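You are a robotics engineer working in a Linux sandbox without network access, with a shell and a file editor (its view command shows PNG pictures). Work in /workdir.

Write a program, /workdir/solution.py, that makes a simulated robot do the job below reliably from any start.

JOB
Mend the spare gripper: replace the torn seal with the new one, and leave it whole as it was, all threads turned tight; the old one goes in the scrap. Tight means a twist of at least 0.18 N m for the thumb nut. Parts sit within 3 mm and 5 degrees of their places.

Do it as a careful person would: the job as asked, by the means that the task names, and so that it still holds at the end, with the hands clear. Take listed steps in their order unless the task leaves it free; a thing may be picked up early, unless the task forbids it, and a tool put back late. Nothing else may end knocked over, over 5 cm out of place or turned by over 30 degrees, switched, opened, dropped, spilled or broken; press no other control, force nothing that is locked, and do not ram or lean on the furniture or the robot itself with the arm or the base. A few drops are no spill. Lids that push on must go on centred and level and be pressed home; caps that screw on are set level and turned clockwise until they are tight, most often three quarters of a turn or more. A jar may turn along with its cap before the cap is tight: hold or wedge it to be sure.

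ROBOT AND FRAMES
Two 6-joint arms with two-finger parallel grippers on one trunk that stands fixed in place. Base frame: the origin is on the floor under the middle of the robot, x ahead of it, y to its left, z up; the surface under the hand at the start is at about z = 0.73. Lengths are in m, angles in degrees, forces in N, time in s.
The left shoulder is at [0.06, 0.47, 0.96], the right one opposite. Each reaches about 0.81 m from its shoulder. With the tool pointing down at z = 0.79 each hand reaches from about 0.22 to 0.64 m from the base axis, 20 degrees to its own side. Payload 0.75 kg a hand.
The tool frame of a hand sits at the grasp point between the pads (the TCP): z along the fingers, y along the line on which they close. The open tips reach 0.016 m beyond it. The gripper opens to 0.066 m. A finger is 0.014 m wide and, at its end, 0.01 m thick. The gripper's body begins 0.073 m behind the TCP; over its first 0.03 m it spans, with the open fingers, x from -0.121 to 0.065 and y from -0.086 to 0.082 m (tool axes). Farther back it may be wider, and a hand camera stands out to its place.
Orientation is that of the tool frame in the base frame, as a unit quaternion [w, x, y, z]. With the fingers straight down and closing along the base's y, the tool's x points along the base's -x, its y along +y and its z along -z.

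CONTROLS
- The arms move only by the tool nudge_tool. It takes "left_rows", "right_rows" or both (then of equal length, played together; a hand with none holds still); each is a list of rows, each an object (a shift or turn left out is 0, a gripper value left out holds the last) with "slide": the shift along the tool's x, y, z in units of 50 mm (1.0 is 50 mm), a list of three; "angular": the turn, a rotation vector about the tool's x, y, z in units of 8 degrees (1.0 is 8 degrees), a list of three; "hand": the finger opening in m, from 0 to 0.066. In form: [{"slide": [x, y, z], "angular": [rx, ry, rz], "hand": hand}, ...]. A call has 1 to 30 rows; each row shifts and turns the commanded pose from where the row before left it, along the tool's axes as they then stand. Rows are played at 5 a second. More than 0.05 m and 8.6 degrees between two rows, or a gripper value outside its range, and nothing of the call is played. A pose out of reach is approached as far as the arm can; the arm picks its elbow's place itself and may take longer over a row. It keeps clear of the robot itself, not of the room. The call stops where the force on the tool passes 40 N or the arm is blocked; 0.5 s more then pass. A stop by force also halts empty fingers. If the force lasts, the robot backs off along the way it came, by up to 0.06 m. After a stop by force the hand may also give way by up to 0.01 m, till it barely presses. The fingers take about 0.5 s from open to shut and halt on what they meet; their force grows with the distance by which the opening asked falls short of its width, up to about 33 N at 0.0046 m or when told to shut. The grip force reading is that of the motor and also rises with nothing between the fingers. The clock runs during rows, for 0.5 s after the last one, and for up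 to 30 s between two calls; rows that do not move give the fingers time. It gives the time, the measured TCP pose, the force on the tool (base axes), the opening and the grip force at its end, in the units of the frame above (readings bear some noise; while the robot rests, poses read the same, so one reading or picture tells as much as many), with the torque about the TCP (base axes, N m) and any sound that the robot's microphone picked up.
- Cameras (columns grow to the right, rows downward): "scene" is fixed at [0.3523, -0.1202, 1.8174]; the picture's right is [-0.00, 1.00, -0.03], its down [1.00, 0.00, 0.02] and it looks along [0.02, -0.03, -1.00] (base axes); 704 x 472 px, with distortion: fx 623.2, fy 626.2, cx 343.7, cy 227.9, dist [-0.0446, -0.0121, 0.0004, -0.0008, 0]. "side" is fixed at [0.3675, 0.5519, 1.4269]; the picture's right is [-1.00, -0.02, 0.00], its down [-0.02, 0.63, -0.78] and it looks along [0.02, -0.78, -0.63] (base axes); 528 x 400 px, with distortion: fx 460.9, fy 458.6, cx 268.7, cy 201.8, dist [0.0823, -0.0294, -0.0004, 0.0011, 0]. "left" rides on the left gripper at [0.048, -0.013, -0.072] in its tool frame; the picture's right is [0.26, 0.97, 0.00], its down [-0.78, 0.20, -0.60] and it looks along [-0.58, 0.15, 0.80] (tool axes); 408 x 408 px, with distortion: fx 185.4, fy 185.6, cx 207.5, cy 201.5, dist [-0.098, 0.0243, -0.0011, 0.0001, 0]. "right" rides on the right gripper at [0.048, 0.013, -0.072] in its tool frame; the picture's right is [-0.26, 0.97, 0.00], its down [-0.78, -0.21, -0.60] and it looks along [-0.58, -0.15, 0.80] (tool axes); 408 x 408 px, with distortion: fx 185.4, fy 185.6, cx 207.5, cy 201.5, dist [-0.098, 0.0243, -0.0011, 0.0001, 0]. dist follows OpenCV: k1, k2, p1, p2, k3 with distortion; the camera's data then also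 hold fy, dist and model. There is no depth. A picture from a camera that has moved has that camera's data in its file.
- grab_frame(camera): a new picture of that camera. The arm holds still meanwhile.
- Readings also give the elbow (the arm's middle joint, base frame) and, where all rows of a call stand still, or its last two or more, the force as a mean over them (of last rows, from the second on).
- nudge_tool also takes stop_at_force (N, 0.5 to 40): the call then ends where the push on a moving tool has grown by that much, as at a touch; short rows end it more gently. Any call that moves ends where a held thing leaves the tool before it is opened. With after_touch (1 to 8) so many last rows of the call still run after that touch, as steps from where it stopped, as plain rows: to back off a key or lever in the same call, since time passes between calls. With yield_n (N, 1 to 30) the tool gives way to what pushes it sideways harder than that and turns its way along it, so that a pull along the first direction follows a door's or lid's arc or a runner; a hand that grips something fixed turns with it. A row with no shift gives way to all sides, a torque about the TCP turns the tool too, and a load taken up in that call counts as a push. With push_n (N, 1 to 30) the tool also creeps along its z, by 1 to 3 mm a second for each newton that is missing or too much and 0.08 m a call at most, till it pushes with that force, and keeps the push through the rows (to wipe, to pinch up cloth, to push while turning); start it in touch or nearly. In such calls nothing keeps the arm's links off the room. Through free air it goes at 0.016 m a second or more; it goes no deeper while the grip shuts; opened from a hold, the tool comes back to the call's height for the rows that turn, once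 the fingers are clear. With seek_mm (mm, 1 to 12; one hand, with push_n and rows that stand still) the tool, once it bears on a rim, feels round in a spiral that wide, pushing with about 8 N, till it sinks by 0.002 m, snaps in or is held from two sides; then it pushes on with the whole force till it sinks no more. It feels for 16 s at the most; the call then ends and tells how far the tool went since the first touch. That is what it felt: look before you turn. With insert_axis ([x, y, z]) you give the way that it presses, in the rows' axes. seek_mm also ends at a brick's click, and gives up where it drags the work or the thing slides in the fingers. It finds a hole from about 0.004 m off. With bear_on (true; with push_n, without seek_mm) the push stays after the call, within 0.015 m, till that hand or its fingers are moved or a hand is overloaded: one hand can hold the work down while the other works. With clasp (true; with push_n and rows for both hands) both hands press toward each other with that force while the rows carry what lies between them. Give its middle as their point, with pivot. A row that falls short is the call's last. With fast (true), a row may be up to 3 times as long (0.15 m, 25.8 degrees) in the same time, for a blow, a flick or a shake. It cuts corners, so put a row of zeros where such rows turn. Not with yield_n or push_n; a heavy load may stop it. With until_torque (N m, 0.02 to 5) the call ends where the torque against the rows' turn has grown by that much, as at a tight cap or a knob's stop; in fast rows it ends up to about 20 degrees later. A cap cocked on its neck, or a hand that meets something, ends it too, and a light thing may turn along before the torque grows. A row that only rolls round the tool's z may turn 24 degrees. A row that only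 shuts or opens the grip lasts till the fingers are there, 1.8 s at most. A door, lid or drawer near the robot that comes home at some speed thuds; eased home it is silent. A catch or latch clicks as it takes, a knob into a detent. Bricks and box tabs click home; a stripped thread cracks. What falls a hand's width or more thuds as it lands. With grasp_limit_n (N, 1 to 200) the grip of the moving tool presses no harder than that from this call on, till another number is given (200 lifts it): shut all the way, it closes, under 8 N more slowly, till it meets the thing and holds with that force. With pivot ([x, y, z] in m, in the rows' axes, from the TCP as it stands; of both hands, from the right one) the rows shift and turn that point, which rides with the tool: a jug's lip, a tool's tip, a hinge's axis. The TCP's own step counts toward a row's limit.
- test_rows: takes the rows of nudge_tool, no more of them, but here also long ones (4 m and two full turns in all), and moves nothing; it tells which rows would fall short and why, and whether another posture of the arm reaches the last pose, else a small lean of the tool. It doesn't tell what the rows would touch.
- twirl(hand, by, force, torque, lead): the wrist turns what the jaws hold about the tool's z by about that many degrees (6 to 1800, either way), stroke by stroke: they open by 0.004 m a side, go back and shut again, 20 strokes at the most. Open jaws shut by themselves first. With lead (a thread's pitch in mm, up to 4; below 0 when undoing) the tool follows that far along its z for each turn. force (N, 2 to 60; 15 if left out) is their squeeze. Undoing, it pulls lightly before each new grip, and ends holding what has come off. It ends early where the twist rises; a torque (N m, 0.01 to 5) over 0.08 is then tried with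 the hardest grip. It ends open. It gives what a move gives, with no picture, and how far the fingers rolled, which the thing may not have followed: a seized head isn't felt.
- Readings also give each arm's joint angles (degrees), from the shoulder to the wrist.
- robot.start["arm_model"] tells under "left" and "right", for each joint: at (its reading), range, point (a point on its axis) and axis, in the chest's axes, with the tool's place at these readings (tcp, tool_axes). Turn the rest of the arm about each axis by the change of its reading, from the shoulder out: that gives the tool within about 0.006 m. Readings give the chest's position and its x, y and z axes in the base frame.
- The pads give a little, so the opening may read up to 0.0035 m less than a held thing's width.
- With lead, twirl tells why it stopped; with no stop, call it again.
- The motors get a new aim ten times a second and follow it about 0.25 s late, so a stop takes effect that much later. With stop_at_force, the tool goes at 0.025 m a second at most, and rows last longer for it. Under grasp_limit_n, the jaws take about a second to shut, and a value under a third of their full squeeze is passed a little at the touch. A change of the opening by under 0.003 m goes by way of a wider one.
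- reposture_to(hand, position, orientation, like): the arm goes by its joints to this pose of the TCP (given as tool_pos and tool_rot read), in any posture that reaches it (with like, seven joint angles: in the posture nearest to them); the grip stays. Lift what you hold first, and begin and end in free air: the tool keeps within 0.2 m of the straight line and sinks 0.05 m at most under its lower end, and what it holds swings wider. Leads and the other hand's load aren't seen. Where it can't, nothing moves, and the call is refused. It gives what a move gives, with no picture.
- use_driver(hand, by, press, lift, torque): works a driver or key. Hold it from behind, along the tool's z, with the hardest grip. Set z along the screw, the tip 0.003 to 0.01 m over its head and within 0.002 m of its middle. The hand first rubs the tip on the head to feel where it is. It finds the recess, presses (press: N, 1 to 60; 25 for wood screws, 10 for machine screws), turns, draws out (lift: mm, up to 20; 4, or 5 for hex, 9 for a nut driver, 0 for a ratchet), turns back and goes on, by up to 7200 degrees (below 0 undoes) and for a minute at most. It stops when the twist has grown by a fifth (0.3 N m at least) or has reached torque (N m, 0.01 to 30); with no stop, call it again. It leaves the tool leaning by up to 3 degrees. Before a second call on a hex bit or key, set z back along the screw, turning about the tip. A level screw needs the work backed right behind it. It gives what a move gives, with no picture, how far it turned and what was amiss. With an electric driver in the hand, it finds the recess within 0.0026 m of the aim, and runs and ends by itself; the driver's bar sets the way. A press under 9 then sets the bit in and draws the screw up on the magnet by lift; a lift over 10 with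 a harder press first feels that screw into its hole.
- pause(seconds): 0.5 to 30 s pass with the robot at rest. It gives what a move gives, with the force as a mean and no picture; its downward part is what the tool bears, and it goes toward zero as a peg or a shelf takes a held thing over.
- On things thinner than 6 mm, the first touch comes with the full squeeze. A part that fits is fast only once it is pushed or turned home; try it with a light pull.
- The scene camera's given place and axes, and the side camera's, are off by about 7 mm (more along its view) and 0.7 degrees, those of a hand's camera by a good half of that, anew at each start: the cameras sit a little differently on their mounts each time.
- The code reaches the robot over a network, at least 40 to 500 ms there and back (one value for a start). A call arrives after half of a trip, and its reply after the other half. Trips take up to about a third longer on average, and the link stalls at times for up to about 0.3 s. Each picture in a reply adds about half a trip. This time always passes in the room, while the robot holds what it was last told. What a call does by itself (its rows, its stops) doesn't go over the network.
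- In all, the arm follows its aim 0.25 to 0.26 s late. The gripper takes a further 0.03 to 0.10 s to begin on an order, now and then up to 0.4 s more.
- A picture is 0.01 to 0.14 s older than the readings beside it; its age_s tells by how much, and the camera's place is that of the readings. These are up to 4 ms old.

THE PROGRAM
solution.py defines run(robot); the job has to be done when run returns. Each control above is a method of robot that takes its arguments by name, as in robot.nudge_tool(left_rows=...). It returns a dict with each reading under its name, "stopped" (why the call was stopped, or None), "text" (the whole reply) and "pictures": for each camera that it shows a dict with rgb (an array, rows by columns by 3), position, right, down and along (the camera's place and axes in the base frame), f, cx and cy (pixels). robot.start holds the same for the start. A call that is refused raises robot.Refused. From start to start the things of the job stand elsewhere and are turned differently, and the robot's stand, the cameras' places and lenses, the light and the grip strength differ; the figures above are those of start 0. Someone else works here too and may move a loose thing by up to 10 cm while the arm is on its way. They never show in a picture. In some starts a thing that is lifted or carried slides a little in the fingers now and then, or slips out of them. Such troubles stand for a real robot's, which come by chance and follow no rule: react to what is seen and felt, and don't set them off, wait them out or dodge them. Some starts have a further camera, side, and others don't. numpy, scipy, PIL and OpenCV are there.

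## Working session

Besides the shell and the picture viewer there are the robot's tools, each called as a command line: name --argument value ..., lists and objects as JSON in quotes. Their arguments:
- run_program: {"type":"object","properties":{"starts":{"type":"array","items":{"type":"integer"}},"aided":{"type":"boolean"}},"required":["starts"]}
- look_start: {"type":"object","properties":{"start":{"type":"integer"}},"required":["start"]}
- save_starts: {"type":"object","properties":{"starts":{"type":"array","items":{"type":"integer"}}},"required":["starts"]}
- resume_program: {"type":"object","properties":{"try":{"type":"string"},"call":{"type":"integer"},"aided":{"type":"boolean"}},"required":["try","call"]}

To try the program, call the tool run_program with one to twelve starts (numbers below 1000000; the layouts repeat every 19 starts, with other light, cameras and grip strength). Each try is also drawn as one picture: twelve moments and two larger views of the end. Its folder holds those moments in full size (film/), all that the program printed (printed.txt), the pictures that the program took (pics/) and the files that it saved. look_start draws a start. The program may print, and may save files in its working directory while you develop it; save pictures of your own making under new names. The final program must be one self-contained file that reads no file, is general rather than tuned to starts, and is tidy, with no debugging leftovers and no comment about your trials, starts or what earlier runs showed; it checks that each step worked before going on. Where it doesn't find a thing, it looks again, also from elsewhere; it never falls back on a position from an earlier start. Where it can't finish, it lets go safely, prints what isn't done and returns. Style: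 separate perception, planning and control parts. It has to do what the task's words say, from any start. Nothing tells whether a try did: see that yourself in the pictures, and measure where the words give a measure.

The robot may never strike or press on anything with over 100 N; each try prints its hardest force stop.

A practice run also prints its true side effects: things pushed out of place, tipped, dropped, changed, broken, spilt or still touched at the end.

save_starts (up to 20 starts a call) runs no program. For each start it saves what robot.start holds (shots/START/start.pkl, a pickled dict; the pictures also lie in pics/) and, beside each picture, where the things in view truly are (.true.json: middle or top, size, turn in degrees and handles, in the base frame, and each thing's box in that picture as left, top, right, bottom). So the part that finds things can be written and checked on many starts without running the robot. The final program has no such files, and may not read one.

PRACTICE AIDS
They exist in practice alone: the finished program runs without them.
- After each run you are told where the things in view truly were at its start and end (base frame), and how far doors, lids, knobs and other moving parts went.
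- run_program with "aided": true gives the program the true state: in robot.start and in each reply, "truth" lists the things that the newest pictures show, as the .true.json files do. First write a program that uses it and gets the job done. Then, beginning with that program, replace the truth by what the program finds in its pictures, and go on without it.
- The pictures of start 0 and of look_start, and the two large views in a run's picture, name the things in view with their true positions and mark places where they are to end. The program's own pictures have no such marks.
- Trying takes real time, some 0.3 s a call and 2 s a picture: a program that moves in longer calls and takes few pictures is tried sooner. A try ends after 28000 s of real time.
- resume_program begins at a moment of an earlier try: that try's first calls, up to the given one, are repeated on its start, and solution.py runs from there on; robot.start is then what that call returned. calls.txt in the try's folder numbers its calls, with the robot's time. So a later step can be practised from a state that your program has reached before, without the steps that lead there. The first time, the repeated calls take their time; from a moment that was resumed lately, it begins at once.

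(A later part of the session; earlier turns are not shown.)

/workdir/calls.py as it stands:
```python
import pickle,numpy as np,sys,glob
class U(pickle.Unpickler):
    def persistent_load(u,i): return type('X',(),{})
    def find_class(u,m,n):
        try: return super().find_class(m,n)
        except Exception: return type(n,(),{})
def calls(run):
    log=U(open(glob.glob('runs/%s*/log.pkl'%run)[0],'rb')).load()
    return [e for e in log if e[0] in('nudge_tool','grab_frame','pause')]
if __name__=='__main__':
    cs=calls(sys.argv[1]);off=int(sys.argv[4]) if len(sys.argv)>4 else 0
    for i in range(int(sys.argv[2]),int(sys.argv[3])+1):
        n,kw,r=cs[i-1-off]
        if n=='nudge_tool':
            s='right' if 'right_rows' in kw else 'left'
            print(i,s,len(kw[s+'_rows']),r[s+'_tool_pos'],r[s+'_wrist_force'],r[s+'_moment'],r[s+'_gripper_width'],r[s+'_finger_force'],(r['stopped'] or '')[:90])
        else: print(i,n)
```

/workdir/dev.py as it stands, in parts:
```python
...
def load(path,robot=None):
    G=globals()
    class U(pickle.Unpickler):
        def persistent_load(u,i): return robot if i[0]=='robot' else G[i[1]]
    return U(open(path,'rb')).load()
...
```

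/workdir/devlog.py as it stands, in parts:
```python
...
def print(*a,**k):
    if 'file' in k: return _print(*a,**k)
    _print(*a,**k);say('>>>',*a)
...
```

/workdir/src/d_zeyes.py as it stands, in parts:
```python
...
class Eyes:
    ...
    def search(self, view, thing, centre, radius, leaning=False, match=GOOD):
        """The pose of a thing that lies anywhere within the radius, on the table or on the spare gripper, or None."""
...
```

```bash
cd /workdir; cat > t39.py <<'E'
import pickle,glob,sys,numpy as np,os
from calls import U
for d in sorted(glob.glob('runs/0[1-3]*_start*')):
    if not os.path.exists(d+'/log.pkl'): continue
    try: log=U(open(d+'/log.pkl','rb')).load()
    except Exception as e: print(d,'ERR',e); continue
    n=0;rows=[];c=0
    for name,kw,r in log:
        if name in('nudge_tool','grab_frame','pause','reposture_to','twirl','test_rows'): c+=1
        if isinstance(r,dict) and r.get('truth') and name in('grab_frame','start'):
            nuts=[t for t in r['truth'] if t['name']=='thumb nut']
            rows.append((c,nuts))
    if rows:
        print(d,len(rows))
        if len(sys.argv)>1 and sys.argv[1] in d:
            for c,nuts in rows: print('   ',c,[{k:v for k,v in t.items() if k not in('name','boxes','box','size')} for t in nuts])
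E
python3 t39.py 034_start20 | cut -c1-260
```

```text
runs/010_start0 38
runs/011_start0 29
runs/012_start0 26
runs/013_start0 18
runs/014_start7 ERR Ran out of input
runs/015_start0 8
runs/015_start1 8
runs/015_start10 8
runs/015_start11 8
runs/015_start12 8
runs/015_start15 8
runs/015_start17 8
runs/015_start18 8
runs/015_start2 8
runs/015_start3 8
runs/015_start5 8
runs/015_start8 8
runs/016_start7 59
runs/017_start7 44
runs/018_start7 1
runs/019_start7 29
runs/020_start7 1
runs/021_start0 57
runs/021_start10 45
runs/021_start12 40
runs/021_start8 51
runs/022_start0 49
runs/022_start1 48
runs/022_start11 44
runs/022_start13 46
runs/022_start14 44
runs/022_start17 57
runs/022_start2 44
runs/022_start3 44
runs/022_start4 51
runs/022_start5 53
runs/022_start6 45
runs/022_start9 36
runs/023_start10 49
runs/023_start12 22
runs/023_start15 46
runs/023_start16 58
runs/023_start18 45
runs/023_start21 43
runs/023_start23 46
runs/023_start32 45
runs/023_start36 50
runs/023_start7 45
runs/023_start8 45
runs/023_start9 43
runs/024_start10 45
runs/024_start12 51
runs/024_start13 51
runs/024_start16 47
runs/024_start19 46
runs/024_start24 178
runs/024_start26 52
runs/024_start37 45
runs/025_start38 58
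runs/025_start39 33
runs/025_start40 52
runs/025_start41 46
runs/025_start42 44
runs/025_start43 50
runs/025_start44 57
runs/025_start46 46
runs/026_start42 29
runs/027_start26 13
runs/028_start26 22
runs/029_start26 13
runs/030_start26 13
runs/031_start19 30
runs/033_start1 78
runs/033_start10 75
runs/033_start13 63
runs/033_start15 92
runs/033_start17 33
runs/033_start3 60
runs/033_start5 115
runs/033_start8 69
runs/034_start20 59
    0 [{'centre': [0.414, -0.067, 0.869], 'yaw': -90.0, 'tilt': 0, 'foot_top_z': [0.861, 0.877]}, {'centre': [0.414, -0.193, 0.869], 'yaw': -90.0, 'tilt': 0, 'foot_top_z': [0.861, 0.877]}]
    2 [{'centre': [0.414, -0.067, 0.869], 'yaw': -90.0, 'tilt': 0, 'foot_top_z': [0.861, 0.877]}, {'centre': [0.414, -0.193, 0.869], 'yaw': -90.0, 'tilt': 0, 'foot_top_z': [0.861, 0.877]}]
    4 [{'centre': [0.414, -0.067, 0.869], 'yaw': -90.0, 'tilt': 0, 'foot_top_z': [0.861, 0.877]}, {'centre': [0.414, -0.193, 0.869], 'yaw': -90.0, 'tilt': 0, 'foot_top_z': [0.861, 0.877]}]
    6 [{'centre': [0.414, -0.067, 0.869], 'yaw': -90.0, 'tilt': 0, 'foot_top_z': [0.861, 0.877]}, {'centre': [0.414, -0.193, 0.869], 'yaw': -90.0, 'tilt': 0, 'foot_top_z': [0.861, 0.877]}]
    8 [{'centre': [0.414, -0.067, 0.869], 'yaw': -90.0, 'tilt': 0, 'foot_top_z': [0.861, 0.877]}, {'centre': [0.414, -0.193, 0.869], 'yaw': -90.0, 'tilt': 0, 'foot_top_z': [0.861, 0.877]}]
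    11 [{'centre': [0.414, -0.067, 0.869], 'yaw': -90.0, 'tilt': 0, 'foot_top_z': [0.861, 0.877]}, {'centre': [0.414, -0.193, 0.869], 'yaw': -90.0, 'tilt': 0, 'foot_top_z': [0.861, 0.877]}]
    14 [{'centre': [0.414, -0.067, 0.869], 'yaw': -90.0, 'tilt': 0, 'foot_top_z': [0.861, 0.877]}, {'centre': [0.414, -0.193, 0.869], 'yaw': -90.0, 'tilt': 0, 'foot_top_z': [0.861, 0.877]}]
    16 [{'centre': [0.414, -0.067, 0.869], 'yaw': -90.0, 'tilt': 0, 'foot_top_z': [0.861, 0.877]}, {'centre': [0.414, -0.193, 0.869], 'yaw': -90.0, 'tilt': 0, 'foot_top_z': [0.861, 0.877]}]
    19 [{'centre': [0.414, -0.067, 0.869], 'yaw': -90.0, 'tilt': 0, 'foot_top_z': [0.861, 0.877]}, {'centre': [0.414, -0.193, 0.869], 'yaw': -90.0, 'tilt': 0, 'foot_top_z': [0.861, 0.877]}]
    31 [{'centre': [0.414, -0.067, 0.869], 'yaw': -90.0, 'tilt': 0, 'foot_top_z': [0.861, 0.877]}, {'centre': [0.414, -0.193, 0.869], 'yaw': -90.0, 'tilt': 0, 'foot_top_z': [0.861, 0.877]}]
    33 [{'centre': [0.414, -0.067, 0.869], 'yaw': -90.0, 'tilt': 0, 'foot_top_z': [0.861, 0.877]}, {'centre': [0.414, -0.193, 0.869], 'yaw': -90.0, 'tilt': 0, 'foot_top_z': [0.861, 0.877]}]
    42 [{'centre': [0.414, -0.067, 0.869], 'yaw': -90.0, 'tilt': 0, 'foot_top_z': [0.861, 0.877]}, {'centre': [0.414, -0.193, 0.869], 'yaw': -90.0, 'tilt': 0, 'foot_top_z': [0.861, 0.877]}]
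    44 [{'centre': [0.414, -0.067, 0.869], 'yaw': -90.0, 'tilt': 0, 'foot_top_z': [0.861, 0.877]}, {'centre': [0.414, -0.193, 0.869], 'yaw': -90.0, 'tilt': 0, 'foot_top_z': [0.861, 0.877]}]
    94 [{'centre': [0.383, -0.438, 0.738], 'yaw': -66.0, 'tilt': 0, 'foot_top_z': [0.73, 0.746]}, {'centre': [0.414, -0.193, 0.869], 'yaw': -90.0, 'tilt': 0, 'foot_top_z': [0.861, 0.877]}]
    98 [{'centre': [0.383, -0.438, 0.738], 'yaw': -66.0, 'tilt': 0, 'foot_top_z': [0.73, 0.746]}, {'centre': [0.414, -0.193, 0.869], 'yaw': -90.0, 'tilt': 0, 'foot_top_z': [0.861, 0.877]}]
    100 [{'centre': [0.383, -0.438, 0.738], 'yaw': -66.0, 'tilt': 0, 'foot_top_z': [0.73, 0.746]}, {'centre': [0.414, -0.193, 0.869], 'yaw': -90.0, 'tilt': 0, 'foot_top_z': [0.861, 0.877]}]
    149 [{'centre': [0.383, -0.438, 0.738], 'yaw': -66.0, 'tilt': 0, 'foot_top_z': [0.73, 0.746]}, {'centre': [0.314, -0.427, 0.738], 'yaw': 52.0, 'tilt': 0, 'foot_top_z': [0.73, 0.746]}]
    151 [{'centre': [0.383, -0.438, 0.738], 'yaw': -66.0, 'tilt': 0, 'foot_top_z': [0.73, 0.746]}, {'centre': [0.314, -0.427, 0.738], 'yaw': 52.0, 'tilt': 0, 'foot_top_z': [0.73, 0.746]}]
    160 [{'centre': [0.383, -0.438, 0.738], 'yaw': -66.0, 'tilt': 0, 'foot_top_z': [0.73, 0.746]}, {'centre': [0.314, -0.427, 0.738], 'yaw': 52.0, 'tilt': 0, 'foot_top_z': [0.73, 0.746]}]
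    162 [{'centre': [0.383, -0.438, 0.738], 'yaw': -66.0, 'tilt': 0, 'foot_top_z': [0.73, 0.746]}, {'centre': [0.314, -0.427, 0.738], 'yaw': 52.0, 'tilt': 0, 'foot_top_z': [0.73, 0.746]}]
    167 [{'centre': [0.383, -0.438, 0.738], 'yaw': -66.0, 'tilt': 0, 'foot_top_z': [0.73, 0.746]}, {'centre': [0.314, -0.427, 0.738], 'yaw': 52.0, 'tilt': 0, 'foot_top_z': [0.73, 0.746]}]
    173 [{'centre': [0.383, -0.438, 0.738], 'yaw': -66.0, 'tilt': 0, 'foot_top_z': [0.73, 0.746]}, {'centre': [0.314, -0.427, 0.738], 'yaw': 52.0, 'tilt': 0, 'foot_top_z': [0.73, 0.746]}]
    176 [{'centre': [0.383, -0.438, 0.738], 'yaw': -66.0, 'tilt': 0, 'foot_top_z': [0.73, 0.746]}, {'centre': [0.314, -0.427, 0.738], 'yaw': 52.0, 'tilt': 0, 'foot_top_z': [0.73, 0.746]}]
    182 [{'centre': [0.383, -0.438, 0.738], 'yaw': -66.0, 'tilt': 0, 'foot_top_z': [0.73, 0.746]}, {'centre': [0.314, -0.427, 0.738], 'yaw': 52.0, 'tilt': 0, 'foot_top_z': [0.73, 0.746]}]
    187 [{'centre': [0.383, -0.438, 0.738], 'yaw': -66.0, 'tilt': 0, 'foot_top_z': [0.73, 0.746]}, {'centre': [0.314, -0.427, 0.738], 'yaw': 52.0, 'tilt': 0, 'foot_top_z': [0.73, 0.746]}]
    189 [{'centre': [0.383, -0.438, 0.738], 'yaw': -66.0, 'tilt': 0, 'foot_top_z': [0.73, 0.746]}, {'centre': [0.314, -0.427, 0.738], 'yaw': 52.0, 'tilt': 0, 'foot_top_z': [0.73, 0.746]}]
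    196 [{'centre': [0.383, -0.438, 0.738], 'yaw': -66.0, 'tilt': 0, 'foot_top_z': [0.73, 0.746]}, {'centre': [0.314, -0.427, 0.738], 'yaw': 52.0, 'tilt': 0, 'foot_top_z': [0.73, 0.746]}]
    204 [{'centre': [0.383, -0.438, 0.738], 'yaw': -66.0, 'tilt': 0, 'foot_top_z': [0.73, 0.746]}, {'centre': [0.314, -0.427, 0.738], 'yaw': 52.0, 'tilt': 0, 'foot_top_z': [0.73, 0.746]}]
    206 [{'centre': [0.383, -0.438, 0.738], 'yaw': -66.0, 'tilt': 0, 'foot_top_z': [0.73, 0.746]}, {'centre': [0.314, -0.427, 0.738], 'yaw': 52.0, 'tilt': 0, 'foot_top_z': [0.73, 0.746]}]
    211 [{'centre': [0.383, -0.438, 0.738], 'yaw': -66.0, 'tilt': 0, 'foot_top_z': [0.73, 0.746]}, {'centre': [0.314, -0.427, 0.738], 'yaw': 52.0, 'tilt': 0, 'foot_top_z': [0.73, 0.746]}]
    214 [{'centre': [0.383, -0.438, 0.738], 'yaw': -66.0, 'tilt': 0, 'foot_top_z': [0.73, 0.746]}, {'centre': [0.314, -0.427, 0.738], 'yaw': 52.0, 'tilt': 0, 'foot_top_z': [0.73, 0.746]}]
    218 [{'centre': [0.383, -0.438, 0.738], 'yaw': -66.0, 'tilt': 0, 'foot_top_z': [0.73, 0.746]}, {'centre': [0.314, -0.427, 0.738], 'yaw': 52.0, 'tilt': 0, 'foot_top_z': [0.73, 0.746]}]
    220 [{'centre': [0.383, -0.438, 0.738], 'yaw': -66.0, 'tilt': 0, 'foot_top_z': [0.73, 0.746]}, {'centre': [0.314, -0.427, 0.738], 'yaw': 52.0, 'tilt': 0, 'foot_top_z': [0.73, 0.746]}]
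    226 [{'centre': [0.383, -0.438, 0.738], 'yaw': -66.0, 'tilt': 0, 'foot_top_z': [0.73, 0.746]}, {'centre': [0.314, -0.427, 0.738], 'yaw': 52.0, 'tilt': 0, 'foot_top_z': [0.73, 0.746]}]
    230 [{'centre': [0.383, -0.438, 0.738], 'yaw': -66.0, 'tilt': 0, 'foot_top_z': [0.73, 0.746]}, {'centre': [0.314, -0.427, 0.738], 'yaw': 52.0, 'tilt': 0, 'foot_top_z': [0.73, 0.746]}]
    232 [{'centre': [0.383, -0.438, 0.738], 'yaw': -66.0, 'tilt': 0, 'foot_top_z': [0.73, 0.746]}, {'centre': [0.314, -0.427, 0.738], 'yaw': 52.0, 'tilt': 0, 'foot_top_z': [0.73, 0.746]}]
    239 [{'centre': [0.383, -0.438, 0.738], 'yaw': -66.0, 'tilt': 0, 'foot_top_z': [0.73, 0.746]}, {'centre': [0.314, -0.427, 0.738], 'yaw': 52.0, 'tilt': 0, 'foot_top_z': [0.73, 0.746]}]
    247 [{'centre': [0.383, -0.438, 0.738], 'yaw': -66.0, 'tilt': 0, 'foot_top_z': [0.73, 0.746]}, {'centre': [0.314, -0.427, 0.738], 'yaw': 52.0, 'tilt': 0, 'foot_top_z': [0.73, 0.746]}]
    249 [{'centre': [0.383, -0.438, 0.738], 'yaw': -66.0, 'tilt': 0, 'foot_top_z': [0.73, 0.746]}, {'centre': [0.314, -0.427, 0.738], 'yaw': 52.0, 'tilt': 0, 'foot_top_z': [0.73, 0.746]}]
    254 [{'centre': [0.411, -0.066, 0.904], 'yaw': -9.0, 'tilt': 0, 'foot_top_z': [0.896, 0.912]}, {'centre': [0.314, -0.427, 0.738], 'yaw': 52.0, 'tilt': 0, 'foot_top_z': [0.73, 0.746]}]
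    260 [{'centre': [0.414, -0.067, 0.875], 'yaw': -9.0, 'tilt': 0, 'foot_top_z': [0.867, 0.883]}, {'centre': [0.314, -0.427, 0.738], 'yaw': 52.0, 'tilt': 0, 'foot_top_z': [0.73, 0.746]}]
    262 [{'centre': [0.414, -0.067, 0.875], 'yaw': -9.0, 'tilt': 0, 'foot_top_z': [0.867, 0.883]}, {'centre': [0.314, -0.427, 0.738], 'yaw': 52.0, 'tilt': 0, 'foot_top_z': [0.73, 0.746]}]
    321 [{'centre': [0.414, -0.067, 0.869], 'yaw': -32.0, 'tilt': 0, 'foot_top_z': [0.861, 0.877]}, {'centre': [0.314, -0.427, 0.738], 'yaw': 52.0, 'tilt': 0, 'foot_top_z': [0.73, 0.746]}]
    323 [{'centre': [0.414, -0.067, 0.869], 'yaw': -32.0, 'tilt': 0, 'foot_top_z': [0.861, 0.877]}, {'centre': [0.314, -0.427, 0.738], 'yaw': 52.0, 'tilt': 0, 'foot_top_z': [0.73, 0.746]}]
    329 [{'centre': [0.414, -0.067, 0.869], 'yaw': -32.0, 'tilt': 0, 'foot_top_z': [0.861, 0.877]}, {'centre': [0.412, -0.194, 0.905], 'yaw': 80.0, 'tilt': 0, 'foot_top_z': [0.897, 0.913]}]
    336 [{'centre': [0.414, -0.067, 0.869], 'yaw': -32.0, 'tilt': 0, 'foot_top_z': [0.861, 0.877]}, {'centre': [0.411, -0.191, 0.899], 'yaw': 80.0, 'tilt': 0, 'foot_top_z': [0.891, 0.907]}]
    343 [{'centre': [0.414, -0.067, 0.869], 'yaw': -32.0, 'tilt': 0, 'foot_top_z': [0.861, 0.877]}, {'centre': [0.411, -0.192, 0.897], 'yaw': 80.0, 'tilt': 1, 'foot_top_z': [0.889, 0.905]}]
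    356 [{'centre': [0.414, -0.067, 0.869], 'yaw': -32.0, 'tilt': 0, 'foot_top_z': [0.861, 0.877]}, {'centre': [0.384, -0.437, 0.738], 'yaw': 36.0, 'tilt': 0, 'foot_top_z': [0.73, 0.746]}]
    358 [{'centre': [0.414, -0.067, 0.869], 'yaw': -32.0, 'tilt': 0, 'foot_top_z': [0.861, 0.877]}, {'centre': [0.384, -0.437, 0.738], 'yaw': 36.0, 'tilt': 0, 'foot_top_z': [0.73, 0.746]}]
    364 [{'centre': [0.414, -0.067, 0.869], 'yaw': -32.0, 'tilt': 0, 'foot_top_z': [0.861, 0.877]}, {'centre': [0.412, -0.193, 0.903], 'yaw': 65.0, 'tilt': 0, 'foot_top_z': [0.895, 0.911]}]
    372 [{'centre': [0.414, -0.067, 0.869], 'yaw': -32.0, 'tilt': 0, 'foot_top_z': [0.861, 0.877]}, {'centre': [0.414, -0.193, 0.875], 'yaw': 65.0, 'tilt': 0, 'foot_top_z': [0.867, 0.883]}]
    374 [{'centre': [0.414, -0.067, 0.869], 'yaw': -32.0, 'tilt': 0, 'foot_top_z': [0.861, 0.877]}, {'centre': [0.414, -0.193, 0.875], 'yaw': 65.0, 'tilt': 0, 'foot_top_z': [0.867, 0.883]}]
    427 [{'centre': [0.414, -0.067, 0.869], 'yaw': -32.0, 'tilt': 0, 'foot_top_z': [0.861, 0.877]}, {'centre': [0.414, -0.193, 0.869], 'yaw': 28.0, 'tilt': 0, 'foot_top_z': [0.861, 0.877]}]
    429 [{'centre': [0.414, -0.067, 0.869], 'yaw': -32.0, 'tilt': 0, 'foot_top_z': [0.861, 0.877]}, {'centre': [0.414, -0.193, 0.869], 'yaw': 28.0, 'tilt': 0, 'foot_top_z': [0.861, 0.877]}]
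    435 [{'centre': [0.414, -0.067, 0.869], 'yaw': -32.0, 'tilt': 0, 'foot_top_z': [0.861, 0.877]}, {'centre': [0.414, -0.193, 0.869], 'yaw': 28.0, 'tilt': 0, 'foot_top_z': [0.861, 0.877]}]
    442 [{'centre': [0.414, -0.067, 0.869], 'yaw': -32.0, 'tilt': 0, 'foot_top_z': [0.861, 0.877]}, {'centre': [0.414, -0.193, 0.869], 'yaw': 28.0, 'tilt': 0, 'foot_top_z': [0.861, 0.877]}]
    444 [{'centre': [0.414, -0.067, 0.869], 'yaw': -32.0, 'tilt': 0, 'foot_top_z': [0.861, 0.877]}, {'centre': [0.414, -0.193, 0.869], 'yaw': 28.0, 'tilt': 0, 'foot_top_z': [0.861, 0.877]}]
    449 [{'centre': [0.414, -0.067, 0.869], 'yaw': -32.0, 'tilt': 0, 'foot_top_z': [0.861, 0.877]}, {'centre': [0.414, -0.193, 0.869], 'yaw': 28.0, 'tilt': 0, 'foot_top_z': [0.861, 0.877]}]
    458 [{'centre': [0.414, -0.067, 0.869], 'yaw': -32.0, 'tilt': 0, 'foot_top_z': [0.861, 0.877]}, {'centre': [0.414, -0.193, 0.869], 'yaw': 28.0, 'tilt': 0, 'foot_top_z': [0.861, 0.877]}]
runs/034_start22 85
runs/034_start25 62
runs/034_start27 53
runs/034_start28 67
runs/034_start30 89
runs/034_start33 59
runs/034_start55 52
runs/035_start22 2
runs/036_start103 7
runs/037_start103 3
runs/038_start103 7
```

```bash
cd /workdir; cat > t40.py <<'E'
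import pickle,glob,sys,numpy as np,os,re
from calls import U
def wrapd(a): return (a+180)%360-180
def series(d):
    L=open(d+'/dev.txt').read().split('\n')
    out=[];tot=0;tw=[];last=None;first=None
    for l in L:
        m=re.search(r'roll (-?\d+) q5 (-?\d+) twist (-?[\d.]+).* w ([\d.]+)',l)
        if not m: continue
        a,q,t,w=int(m[1]),int(m[2]),float(m[3]),float(m[4])
        n=int(l.split()[0])
        if last is not None and n-last>12 and tot:
            out.append((first,last,tot,tw));tot=0;tw=[];first=None
        last=n
        if a>0:
            if first is None: first=n;pq=-155
            if q<pq-20: pq=-155
            tot+=q-pq;pq=q
            if a<=3: tw.append(t)
    if tot: out.append((first,last,tot,tw))
    return out
res=[]
for d in sorted(glob.glob('runs/0[2-3]*_start*')):
    if not os.path.exists(d+'/log.pkl') or not os.path.exists(d+'/dev.txt'): continue
    try: log=U(open(d+'/log.pkl','rb')).load()
    except Exception as e: continue
    rows=[];c=0
    for name,kw,r in log:
        if name in('nudge_tool','grab_frame','pause','reposture_to','twirl','test_rows'): c+=1
        if isinstance(r,dict) and r.get('truth') and name in('grab_frame','start'):
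            rows.append((c,[t for t in r['truth'] if t['name']=='thumb nut']))
    if not rows or d[5:8] in('020','026','027','028','029','030','031','035','036','037','038'): continue
    for first,last,tot,tw in series(d):
        b=[x for x in rows if x[0]<first];a=[x for x in rows if x[0]>last]
        if not a or not b: continue
        nb=[t for t in b[-1][1] if .872<t['centre'][2]<.88]
        if not nb: print(d,first,'no placed nut',tot);continue
        t=nb[0];na=[u for u in a[0][1] if np.linalg.norm(np.subtract(u['centre'],t['centre']))<.012]
        if not na: continue
        u=na[0]
        print(d[5:].ljust(12),first,'z %.3f->%.3f'%(t['centre'][2],u['centre'][2]),'tilt',t['tilt'],'d yaw %4d'%wrapd(u['yaw']-t['yaw']),'wrist %.2f'%(tot/360),'tw %.2f'%(max(tw) if tw else -1),len(tw))
E
python3 t40.py
```

```text
021_start0   230 z 0.875->0.869 tilt 0 d yaw  -22 wrist 6.13 tw 0.34 9
021_start10  223 z 0.875->0.869 tilt 0 d yaw  -17 wrist 6.17 tw 0.29 9
021_start10  297 z 0.875->0.869 tilt 0 d yaw  -25 wrist 6.12 tw 0.40 6
021_start8   250 z 0.875->0.869 tilt 0 d yaw  -34 wrist 6.13 tw 0.37 5
021_start8   319 z 0.875->0.869 tilt 0 d yaw  -24 wrist 6.09 tw 0.36 4
022_start0   228 z 0.875->0.869 tilt 0 d yaw  -17 wrist 6.08 tw 0.35 2
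022_start0   326 z 0.875->0.869 tilt 0 d yaw  -23 wrist 6.12 tw 0.33 7
022_start1   244 z 0.875->0.869 tilt 0 d yaw  -23 wrist 6.11 tw 0.38 9
022_start1   312 z 0.875->0.869 tilt 0 d yaw  -39 wrist 6.22 tw 0.33 10
022_start11  218 z 0.875->0.869 tilt 0 d yaw  -20 wrist 6.14 tw 0.35 7
022_start11  299 z 0.875->0.869 tilt 0 d yaw  -22 wrist 6.11 tw 0.34 4
022_start13  230 z 0.875->0.869 tilt 0 d yaw  -37 wrist 6.17 tw 0.35 11
022_start13  302 z 0.875->0.869 tilt 0 d yaw  -24 wrist 6.13 tw 0.40 8
022_start14  230 z 0.875->0.869 tilt 0 d yaw  -21 wrist 6.14 tw 0.38 6
022_start14  306 z 0.875->0.869 tilt 0 d yaw  -23 wrist 6.12 tw 0.37 7
022_start17  267 z 0.875->0.869 tilt 0 d yaw  -35 wrist 6.18 tw 0.39 6
022_start17  342 z 0.875->0.869 tilt 0 d yaw  -21 wrist 6.21 tw 0.37 12
022_start2   214 z 0.875->0.869 tilt 0 d yaw  -76 wrist 6.24 tw 0.37 5
022_start2   280 z 0.875->0.869 tilt 0 d yaw  -23 wrist 6.12 tw 0.32 8
022_start3   221 z 0.875->0.869 tilt 0 d yaw  -52 wrist 6.21 tw 0.39 5
022_start3   290 z 0.875->0.869 tilt 0 d yaw  -24 wrist 6.12 tw 0.40 6
022_start4   239 z 0.875->0.869 tilt 0 d yaw  -19 wrist 6.13 tw 0.36 6
022_start4   331 z 0.875->0.869 tilt 0 d yaw  -25 wrist 6.43 tw 0.41 8
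022_start5   230 z 0.875->0.869 tilt 0 d yaw  -24 wrist 6.08 tw 0.42 6
022_start5   305 z 0.875->0.869 tilt 0 d yaw  -26 wrist 6.16 tw 0.39 7
022_start6   213 z 0.875->0.869 tilt 0 d yaw  -36 wrist 6.13 tw 0.37 6
022_start6   281 z 0.875->0.869 tilt 0 d yaw  -23 wrist 6.11 tw 0.38 6
023_start10  233 z 0.875->0.869 tilt 0 d yaw  -21 wrist 6.05 tw 0.36 4
023_start10  312 z 0.875->0.869 tilt 0 d yaw  -22 wrist 6.13 tw 0.36 6
023_start15  242 z 0.875->0.869 tilt 0 d yaw  -18 wrist 6.07 tw 0.31 5
023_start15  309 z 0.875->0.869 tilt 0 d yaw  -40 wrist 6.12 tw 0.42 4
023_start18  227 z 0.875->0.869 tilt 0 d yaw  -38 wrist 6.19 tw 0.42 7
023_start18  296 z 0.875->0.869 tilt 0 d yaw  -37 wrist 6.14 tw 0.40 6
023_start21  209 z 0.875->0.869 tilt 0 d yaw  -58 wrist 6.22 tw 0.36 4
023_start21  275 z 0.875->0.869 tilt 0 d yaw  -24 wrist 6.12 tw 0.36 5
023_start23  227 z 0.875->0.869 tilt 0 d yaw  -20 wrist 6.11 tw 0.40 5
023_start23  299 z 0.875->0.869 tilt 0 d yaw  -21 wrist 6.09 tw 0.35 4
023_start32  234 z 0.875->0.869 tilt 0 d yaw  -18 wrist 6.08 tw 0.36 5
023_start32  302 z 0.875->0.869 tilt 0 d yaw  -22 wrist 6.14 tw 0.38 8
023_start36  231 z 0.875->0.869 tilt 0 d yaw  -23 wrist 6.15 tw 0.35 9
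023_start36  325 z 0.875->0.869 tilt 0 d yaw  -24 wrist 6.15 tw 0.35 8
023_start7   231 z 0.875->0.869 tilt 0 d yaw  -21 wrist 6.14 tw 0.35 8
023_start7   301 z 0.875->0.869 tilt 0 d yaw  -41 wrist 6.18 tw 0.38 11
023_start8   228 z 0.875->0.869 tilt 0 d yaw  -19 wrist 6.07 tw 0.39 5
023_start8   301 z 0.875->0.869 tilt 0 d yaw  -24 wrist 6.15 tw 0.32 8
023_start9   225 z 0.875->0.869 tilt 0 d yaw  -33 wrist 6.16 tw 0.32 8
023_start9   296 z 0.875->0.869 tilt 0 d yaw  -23 wrist 6.11 tw 0.34 5
024_start10  226 z 0.875->0.869 tilt 0 d yaw  -45 wrist 6.15 tw 0.38 6
024_start10  294 z 0.875->0.869 tilt 0 d yaw  -23 wrist 6.21 tw 0.35 5
024_start12  270 z 0.875->0.869 tilt 0 d yaw  -17 wrist 6.19 tw 0.30 7
024_start12  340 z 0.875->0.869 tilt 0 d yaw  -21 wrist 6.17 tw 0.33 7
024_start13  264 z 0.875->0.869 tilt 0 d yaw  -21 wrist 6.12 tw 0.34 7
024_start13  334 z 0.875->0.869 tilt 0 d yaw  -21 wrist 6.13 tw 0.35 4
024_start16  231 z 0.875->0.870 tilt 0 d yaw   10 wrist 4.97 tw 0.34 13
024_start16  296 z 0.875->0.869 tilt 0 d yaw  -16 wrist 6.08 tw 0.29 5
024_start19  234 z 0.875->0.869 tilt 0 d yaw  -21 wrist 6.10 tw 0.38 6
024_start19  302 z 0.875->0.869 tilt 0 d yaw  -35 wrist 6.14 tw 0.28 6
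024_start26  233 z 0.875->0.869 tilt 0 d yaw  -22 wrist 6.08 tw 0.35 4
024_start26  325 z 0.875->0.869 tilt 0 d yaw  -25 wrist 6.09 tw 0.37 5
024_start37  228 z 0.875->0.869 tilt 0 d yaw  -20 wrist 6.14 tw 0.38 10
024_start37  297 z 0.875->0.869 tilt 0 d yaw  -36 wrist 6.16 tw 0.36 6
025_start40  227 z 0.875->0.869 tilt 0 d yaw  -33 wrist 6.17 tw 0.35 4
025_start44  312 z 0.875->0.869 tilt 0 d yaw  -41 wrist 6.16 tw 0.35 6
025_start44  399 z 0.875->0.869 tilt 0 d yaw  -20 wrist 6.15 tw 0.39 5
033_start13  293 z 0.875->0.869 tilt 0 d yaw  -44 wrist 6.13 tw 0.40 7
033_start13  366 z 0.875->0.869 tilt 0 d yaw  -28 wrist 6.10 tw 0.41 5
033_start15  363 z 0.875->0.869 tilt 0 d yaw  -35 wrist 6.23 tw 0.31 9
033_start15  439 z 0.875->0.869 tilt 0 d yaw  -25 wrist 6.09 tw 0.38 4
033_start3   288 z 0.875->0.869 tilt 0 d yaw  -22 wrist 6.13 tw 0.38 7
033_start3   355 z 0.875->0.869 tilt 0 d yaw  -23 wrist 6.12 tw 0.34 6
033_start5   380 z 0.875->0.869 tilt 0 d yaw  -32 wrist 6.30 tw 0.35 5
033_start5   452 z 0.875->0.869 tilt 0 d yaw  -23 wrist 6.16 tw 0.32 8
033_start8   297 z 0.875->0.869 tilt 0 d yaw  -35 wrist 6.12 tw 0.36 5
033_start8   361 z 0.875->0.869 tilt 0 d yaw  -21 wrist 6.07 tw 0.38 4
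034_start20  270 z 0.875->0.869 tilt 0 d yaw  -23 wrist 6.19 tw 0.39 11
034_start20  382 z 0.875->0.869 tilt 0 d yaw  -37 wrist 6.20 tw 0.35 7
034_start25  306 z 0.875->0.869 tilt 0 d yaw  -20 wrist 6.11 tw 0.37 9
034_start25  380 z 0.875->0.869 tilt 0 d yaw  -24 wrist 6.12 tw 0.39 6
034_start27  262 z 0.875->0.869 tilt 0 d yaw  -80 wrist 6.28 tw 0.39 8
034_start27  330 z 0.875->0.869 tilt 0 d yaw  -22 wrist 6.12 tw 0.35 4
034_start30  277 z 0.875->0.869 tilt 0 d yaw  -22 wrist 6.12 tw 0.33 7
034_start30  345 z 0.875->0.869 tilt 0 d yaw  -26 wrist 6.08 tw 0.38 5
034_start33  265 z 0.875->0.869 tilt 0 d yaw  -35 wrist 6.18 tw 0.35 5
034_start33  357 z 0.875->0.869 tilt 0 d yaw  -24 wrist 6.13 tw 0.40 6
034_start55  254 z 0.875->0.869 tilt 0 d yaw  -22 wrist 6.15 tw 0.34 9
034_start55  335 z 0.875->0.869 tilt 0 d yaw  -24 wrist 6.13 tw 0.38 6
```

```bash
cd /workdir; cat > t41.py <<'E'
import sys,numpy as np
from calls import U
d=sys.argv[1];a,b=int(sys.argv[2]),int(sys.argv[3])
log=U(open(d+'/log.pkl','rb')).load();c=0
for name,kw,r in log:
    if name in('nudge_tool','grab_frame','pause','reposture_to','twirl','test_rows'): c+=1
    else: continue
    if not a<=c<=b: continue
    if name=='grab_frame':
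        print(c,'PIC',[(t['name'],t['centre'],t['yaw'],t['tilt'],t.get('foot_top_z')) for t in r.get('truth',[]) if t['name'] in('thumb nut','seal','cover plate')])
    elif len(sys.argv)>4:
        s='right' if 'right_rows' in kw else 'left'
        print(c,len(kw[s+'_rows']),r[s+'_tool_pos'],r[s+'_wrist_force'],r[s+'_moment'],r[s+'_gripper_width'],r[s+'_finger_force'],r[s+'_joint angles'][-1],(r['stopped'] or '')[:60],r.get('heard'))
E
python3 t41.py runs/024_start16 190 400 | cut -c1-330; python3 t41.py runs/024_start16 255 285 1 | cut -c1-200;  python3 t41.py runs/039_start116 252 270 1 | cut -c1-200
```

```text
191 PIC [('seal', [0.415, -0.129, 0.847], -90.0, 0, [0.842, 0.852]), ('cover plate', [0.369, -0.326, 0.734], -107.0, 0, [0.73, 0.739]), ('thumb nut', [0.387, -0.446, 0.738], -72.0, 0, [0.73, 0.746]), ('thumb nut', [0.318, -0.436, 0.738], -69.0, 0, [0.73, 0.746])]
196 PIC [('seal', [0.415, -0.129, 0.847], -90.0, 0, [0.842, 0.852]), ('cover plate', [0.414, -0.129, 0.905], -90.0, 0, [0.9, 0.91]), ('thumb nut', [0.387, -0.446, 0.738], -72.0, 0, [0.73, 0.746]), ('thumb nut', [0.318, -0.436, 0.738], -69.0, 0, [0.73, 0.746])]
208 PIC [('seal', [0.415, -0.129, 0.847], -90.0, 0, [0.842, 0.852]), ('cover plate', [0.415, -0.129, 0.856], -90.0, 0, [0.852, 0.861]), ('thumb nut', [0.387, -0.446, 0.738], -72.0, 0, [0.73, 0.746]), ('thumb nut', [0.318, -0.436, 0.738], -69.0, 0, [0.73, 0.746])]
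210 PIC [('seal', [0.415, -0.129, 0.847], -90.0, 0, [0.842, 0.852]), ('cover plate', [0.415, -0.129, 0.856], -90.0, 0, [0.852, 0.861]), ('thumb nut', [0.387, -0.446, 0.738], -72.0, 0, [0.73, 0.746]), ('thumb nut', [0.318, -0.436, 0.738], -69.0, 0, [0.73, 0.746])]
215 PIC [('seal', [0.415, -0.129, 0.847], -90.0, 0, [0.842, 0.852]), ('cover plate', [0.415, -0.129, 0.856], -90.0, 0, [0.852, 0.861]), ('thumb nut', [0.413, -0.065, 0.903], -10.0, 0, [0.895, 0.911]), ('thumb nut', [0.318, -0.436, 0.738], -69.0, 0, [0.73, 0.746])]
222 PIC [('seal', [0.415, -0.129, 0.847], -90.0, 0, [0.842, 0.852]), ('cover plate', [0.415, -0.129, 0.856], -90.0, 0, [0.852, 0.861]), ('thumb nut', [0.414, -0.067, 0.875], -11.0, 0, [0.867, 0.883]), ('thumb nut', [0.318, -0.436, 0.738], -69.0, 0, [0.73, 0.746])]
224 PIC [('seal', [0.415, -0.129, 0.847], -90.0, 0, [0.842, 0.852]), ('cover plate', [0.415, -0.129, 0.856], -90.0, 0, [0.852, 0.861]), ('thumb nut', [0.414, -0.067, 0.875], -11.0, 0, [0.867, 0.883]), ('thumb nut', [0.318, -0.436, 0.738], -69.0, 0, [0.73, 0.746])]
274 PIC [('seal', [0.415, -0.129, 0.847], -90.0, 0, [0.842, 0.852]), ('cover plate', [0.414, -0.129, 0.856], -90.0, 0, [0.852, 0.861]), ('thumb nut', [0.414, -0.067, 0.87], -1.0, 0, [0.862, 0.878]), ('thumb nut', [0.318, -0.436, 0.738], -69.0, 0, [0.73, 0.746])]
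276 PIC [('seal', [0.415, -0.129, 0.847], -90.0, 0, [0.842, 0.852]), ('cover plate', [0.414, -0.129, 0.856], -90.0, 0, [0.852, 0.861]), ('thumb nut', [0.414, -0.067, 0.87], -1.0, 0, [0.862, 0.878]), ('thumb nut', [0.318, -0.436, 0.738], -69.0, 0, [0.73, 0.746])]
281 PIC [('seal', [0.415, -0.129, 0.847], -90.0, 0, [0.842, 0.852]), ('cover plate', [0.414, -0.129, 0.856], -90.0, 0, [0.852, 0.861]), ('thumb nut', [0.414, -0.067, 0.87], -1.0, 0, [0.862, 0.878]), ('thumb nut', [0.416, -0.195, 0.905], -38.0, 0, [0.897, 0.913])]
288 PIC [('seal', [0.415, -0.129, 0.847], -90.0, 0, [0.842, 0.852]), ('cover plate', [0.414, -0.129, 0.856], -90.0, 0, [0.852, 0.861]), ('thumb nut', [0.414, -0.067, 0.87], -1.0, 0, [0.862, 0.878]), ('thumb nut', [0.414, -0.193, 0.875], -38.0, 0, [0.867, 0.883])]
290 PIC [('seal', [0.415, -0.129, 0.847], -90.0, 0, [0.842, 0.852]), ('cover plate', [0.414, -0.129, 0.856], -90.0, 0, [0.852, 0.861]), ('thumb nut', [0.414, -0.067, 0.87], -1.0, 0, [0.862, 0.878]), ('thumb nut', [0.414, -0.193, 0.875], -38.0, 0, [0.867, 0.883])]
339 PIC [('seal', [0.415, -0.129, 0.847], -90.0, 0, [0.842, 0.852]), ('cover plate', [0.414, -0.129, 0.856], -90.0, 0, [0.852, 0.861]), ('thumb nut', [0.414, -0.067, 0.87], -1.0, 0, [0.862, 0.878]), ('thumb nut', [0.414, -0.193, 0.869], -54.0, 0, [0.861, 0.877])]
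341 PIC [('seal', [0.415, -0.129, 0.847], -90.0, 0, [0.842, 0.852]), ('cover plate', [0.414, -0.129, 0.856], -90.0, 0, [0.852, 0.861]), ('thumb nut', [0.414, -0.067, 0.87], -1.0, 0, [0.862, 0.878]), ('thumb nut', [0.414, -0.193, 0.869], -54.0, 0, [0.861, 0.877])]
347 PIC [('seal', [0.415, -0.129, 0.847], -90.0, 0, [0.842, 0.852]), ('cover plate', [0.414, -0.129, 0.856], -90.0, 0, [0.852, 0.861]), ('thumb nut', [0.414, -0.067, 0.87], -1.0, 0, [0.862, 0.878]), ('thumb nut', [0.414, -0.193, 0.869], -54.0, 0, [0.861, 0.877])]
356 PIC [('seal', [0.415, -0.129, 0.847], -90.0, 0, [0.842, 0.852]), ('cover plate', [0.414, -0.129, 0.856], -90.0, 0, [0.852, 0.861]), ('thumb nut', [0.414, -0.067, 0.87], -1.0, 0, [0.862, 0.878]), ('thumb nut', [0.414, -0.193, 0.869], -54.0, 0, [0.861, 0.877])]
358 PIC [('seal', [0.415, -0.129, 0.847], -90.0, 0, [0.842, 0.852]), ('cover plate', [0.414, -0.129, 0.856], -90.0, 0, [0.852, 0.861]), ('thumb nut', [0.414, -0.067, 0.87], -1.0, 0, [0.862, 0.878]), ('thumb nut', [0.414, -0.193, 0.869], -54.0, 0, [0.861, 0.877])]
363 PIC [('seal', [0.415, -0.129, 0.847], -90.0, 0, [0.842, 0.852]), ('cover plate', [0.414, -0.129, 0.856], -90.0, 0, [0.852, 0.861]), ('thumb nut', [0.414, -0.067, 0.87], -1.0, 0, [0.862, 0.878]), ('thumb nut', [0.414, -0.193, 0.869], -54.0, 0, [0.861, 0.877])]
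371 PIC [('seal', [0.415, -0.129, 0.847], -90.0, 0, [0.842, 0.852]), ('cover plate', [0.414, -0.129, 0.856], -90.0, 0, [0.852, 0.861]), ('thumb nut', [0.414, -0.067, 0.87], -1.0, 0, [0.862, 0.878]), ('thumb nut', [0.414, -0.193, 0.869], -54.0, 0, [0.861, 0.877])]
379 PIC [('seal', [0.415, -0.129, 0.847], -90.0, 0, [0.842, 0.852]), ('cover plate', [0.414, -0.129, 0.856], -90.0, 0, [0.852, 0.861]), ('thumb nut', [0.414, -0.067, 0.87], -1.0, 0, [0.862, 0.878]), ('thumb nut', [0.414, -0.193, 0.869], -54.0, 0, [0.861, 0.877])]
388 PIC [('seal', [0.415, -0.129, 0.847], -90.0, 0, [0.842, 0.852]), ('cover plate', [0.414, -0.129, 0.856], -90.0, 0, [0.852, 0.861]), ('thumb nut', [0.414, -0.067, 0.87], -1.0, 0, [0.862, 0.878]), ('thumb nut', [0.414, -0.193, 0.869], -54.0, 0, [0.861, 0.877])]
255 15 [0.4146, -0.0726, 0.8803] [5.3, 5.5, -0.4] [-0.15, 0.13, 0.04] 0.0337 0.0 -154.5  None
256 2 [0.4142, -0.0723, 0.8802] [3.8, 4.5, 0.6] [-0.01, -0.03, -0.04] 0.0243 33.0 -154.8  None
257 25 [0.4143, -0.0711, 0.88] [-1.9, -3.0, 0.2] [0.19, 0.3, -0.05] 0.0242 33.2 -55.7 stopped in row 14 (right hand): the torque grew by the amoun None
258 1 [0.4143, -0.0711, 0.88] [-2.8, -2.2, 0.2] [-0.02, 0.19, 0.07] 0.0242 33.0 -53.7  None
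259 1 [0.4144, -0.0711, 0.88] [-2.2, -2.7, 0.1] [0.03, 0.07, 0.05] 0.0242 33.5 -50.8  None
260 1 [0.4144, -0.0711, 0.88] [-1.1, -2.6, 0.3] [0.02, -0.02, 0.01] 0.0242 33.1 -47.7  None
261 1 [0.4145, -0.0711, 0.88] [-2.1, -1.8, 0.6] [0.06, 0.04, 0.02] 0.0242 33.2 -45.0  None
262 25 [0.4153, -0.072, 0.8801] [-3.5, -4.0, 0.2] [0.19, -0.19, 0.0] 0.0242 33.1 60.4 stopped in row 15 (right hand): the torque grew by the amoun None
263 1 [0.4153, -0.0721, 0.8801] [-2.3, -3.2, -0.2] [-0.1, -0.06, -0.02] 0.0242 32.5 62.7  None
264 1 [0.4153, -0.0721, 0.8801] [1.7, 3.0, 0.5] [-0.5, 0.05, 0.05] 0.0242 33.4 65.0  None
265 1 [0.4153, -0.0721, 0.8801] [-2.4, -1.7, 1.2] [-0.28, 0.03, 0.03] 0.0242 33.1 68.4  None
266 1 [0.4153, -0.0721, 0.8801] [-3.0, -2.8, -1.1] [-0.41, -0.06, 0.17] 0.0242 32.8 70.3  None
267 1 [0.4152, -0.0722, 0.8801] [-2.1, -1.4, 0.7] [-0.3, 0.07, 0.16] 0.0242 33.2 73.3  None
268 1 [0.4152, -0.0722, 0.88] [-2.6, -2.0, -0.2] [-0.51, 0.02, 0.19] 0.0242 33.1 75.8  None
269 1 [0.4152, -0.0722, 0.88] [2.5, 1.7, 0.7] [-0.6, 0.14, 0.28] 0.0242 33.0 78.5  None
270 1 [0.4152, -0.0723, 0.88] [2.8, 1.4, 0.4] [-0.59, 0.15, 0.28] 0.0242 32.7 81.4  None
271 1 [0.4152, -0.0723, 0.88] [2.2, 1.4, 1.3] [-0.61, 0.21, 0.36] 0.0242 33.0 84.5  None
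272 3 [0.416, -0.0715, 0.8848] [4.5, 3.9, -1.4] [-0.02, 0.11, 0.0] 0.0342 0.1 84.2  None
273 11 [0.4152, -0.0715, 0.9411] [1.6, 1.7, -0.5] [0.01, -0.09, -0.03] 0.0342 0.2 83.5  None
274 PIC [('seal', [0.415, -0.129, 0.847], -90.0, 0, [0.842, 0.852]), ('cover plate', [0.414, -0.129, 0.856], -90.0, 0, [0.852, 0.861]), ('thumb nut', [0.414, -0.067, 0.87], -1.0, 0, [0.862, 0.878]), (
275 21 [0.3216, -0.4353, 0.7918] [1.5, -0.9, -1.1] [-0.01, 0.04, 0.0] 0.0438 0.0 82.6  None
276 PIC [('seal', [0.415, -0.129, 0.847], -90.0, 0, [0.842, 0.852]), ('cover plate', [0.414, -0.129, 0.856], -90.0, 0, [0.852, 0.861]), ('thumb nut', [0.414, -0.067, 0.87], -1.0, 0, [0.862, 0.878]), (
277 8 [0.318, -0.4371, 0.7696] [-0.9, 0.2, -2.0] [-0.02, -0.08, -0.01] 0.0438 0.2 83.2  None
278 8 [0.3189, -0.4377, 0.7463] [-1.3, 0.3, 0.1] [0.0, -0.03, -0.07] 0.0438 0.1 83.8  None
279 2 [0.3199, -0.4385, 0.7465] [1.2, -0.7, 0.5] [0.02, 0.13, -0.02] 0.0247 33.5 83.7  None
280 19 [0.4169, -0.199, 0.9153] [-1.6, -0.5, -0.9] [0.07, -0.02, -0.04] 0.0247 33.2 82.2  None
281 PIC [('seal', [0.415, -0.129, 0.847], -90.0, 0, [0.842, 0.852]), ('cover plate', [0.414, -0.129, 0.856], -90.0, 0, [0.852, 0.861]), ('thumb nut', [0.414, -0.067, 0.87], -1.0, 0, [0.862, 0.878]), (
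282 10 [0.4163, -0.1946, 0.8921] [-1.0, -0.2, -1.0] [0.06, -0.18, 0.0] 0.0247 32.8 81.9  None
283 4 [0.4161, -0.1959, 0.8921] [-0.7, -1.1, -1.4] [0.15, -0.09, -0.02] 0.0247 33.1 81.9  None
284 7 [0.4154, -0.1963, 0.8887] [-1.7, -0.8, 3.4] [0.09, 0.0, -0.01] 0.0247 32.5 82.0  None
285 25 [0.4144, -0.1964, 0.8852] [0.1, 0.3, 2.0] [0.05, -0.18, 0.01] 0.0248 33.0 81.9  None
252 4 [0.3637, -0.1159, 0.8789] [1.3, 0.7, -1.4] [0.04, 0.07, -0.01] 0.0339 0.1 154.8  None
253 4 [0.3634, -0.1174, 0.8788] [-1.6, -0.4, -1.6] [0.09, -0.14, 0.03] 0.0339 0.0 154.8  None
254 15 [0.3639, -0.1173, 0.8801] [0.2, -0.2, -0.4] [0.01, 0.04, 0.01] 0.0339 0.0 -154.6  None
255 2 [0.3647, -0.1183, 0.8799] [-1.5, -2.0, 0.0] [-0.1, -0.02, -0.03] 0.0249 33.1 -154.8  None
256 25 [0.3604, -0.1196, 0.8789] [-3.1, -3.8, 5.9] [0.01, 0.24, 0.0] 0.0248 32.7 44.8  None
257 14 [0.3628, -0.1175, 0.8787] [-3.1, -2.2, 0.5] [0.05, -0.03, 0.0] 0.0249 33.0 154.8  None
258 3 [0.3625, -0.1166, 0.8789] [-2.4, -3.2, -1.0] [-0.09, 0.01, 0.01] 0.034 0.2 154.8  None
259 15 [0.364, -0.1158, 0.8792] [0.2, 0.0, -0.2] [0.03, 0.01, -0.01] 0.034 0.1 -154.6  None
260 2 [0.3658, -0.118, 0.879] [-0.6, -1.3, 0.3] [-0.11, -0.12, -0.01] 0.0241 32.6 -154.7  None
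261 25 [0.3638, -0.123, 0.8786] [-2.3, -0.8, -0.7] [0.14, -0.36, -0.22] 0.0241 32.8 -57.9 stopped in row 13 (right hand): the torque grew by the amoun None
262 1 [0.3638, -0.123, 0.8786] [-2.4, -2.9, 1.4] [0.33, -0.25, 0.17] 0.0241 33.3 -57.7  None
263 1 [0.3636, -0.123, 0.8786] [-0.9, -2.7, 3.8] [0.38, -0.28, 0.08] 0.0241 33.2 -54.0  None
264 1 [0.3634, -0.123, 0.8786] [-2.1, -2.7, 0.5] [0.41, -0.39, 0.17] 0.0241 33.2 -52.0  None
265 1 [0.363, -0.1227, 0.8784] [-1.7, -2.3, 1.4] [0.38, -0.4, 0.23] 0.0241 32.9 -49.2  None
266 1 [0.3629, -0.1227, 0.8784] [-2.8, -3.8, 0.4] [0.29, -0.54, 0.37] 0.0241 33.1 -47.1  None
267 3 [0.3648, -0.1207, 0.8805] [-0.8, -1.7, -2.7] [-0.02, -0.01, 0.01] 0.0339 0.0 -48.3  None
268 10 [0.3667, -0.1165, 0.9314] [2.0, 2.8, -0.9] [-0.05, 0.12, 0.0] 0.0339 0.1 -49.4  None
269 PIC []
270 20 [0.3432, -0.4957, 0.7877] [-2.1, 0.5, -0.5] [-0.05, -0.11, 0.04] 0.045 0.1 -48.7  None
```

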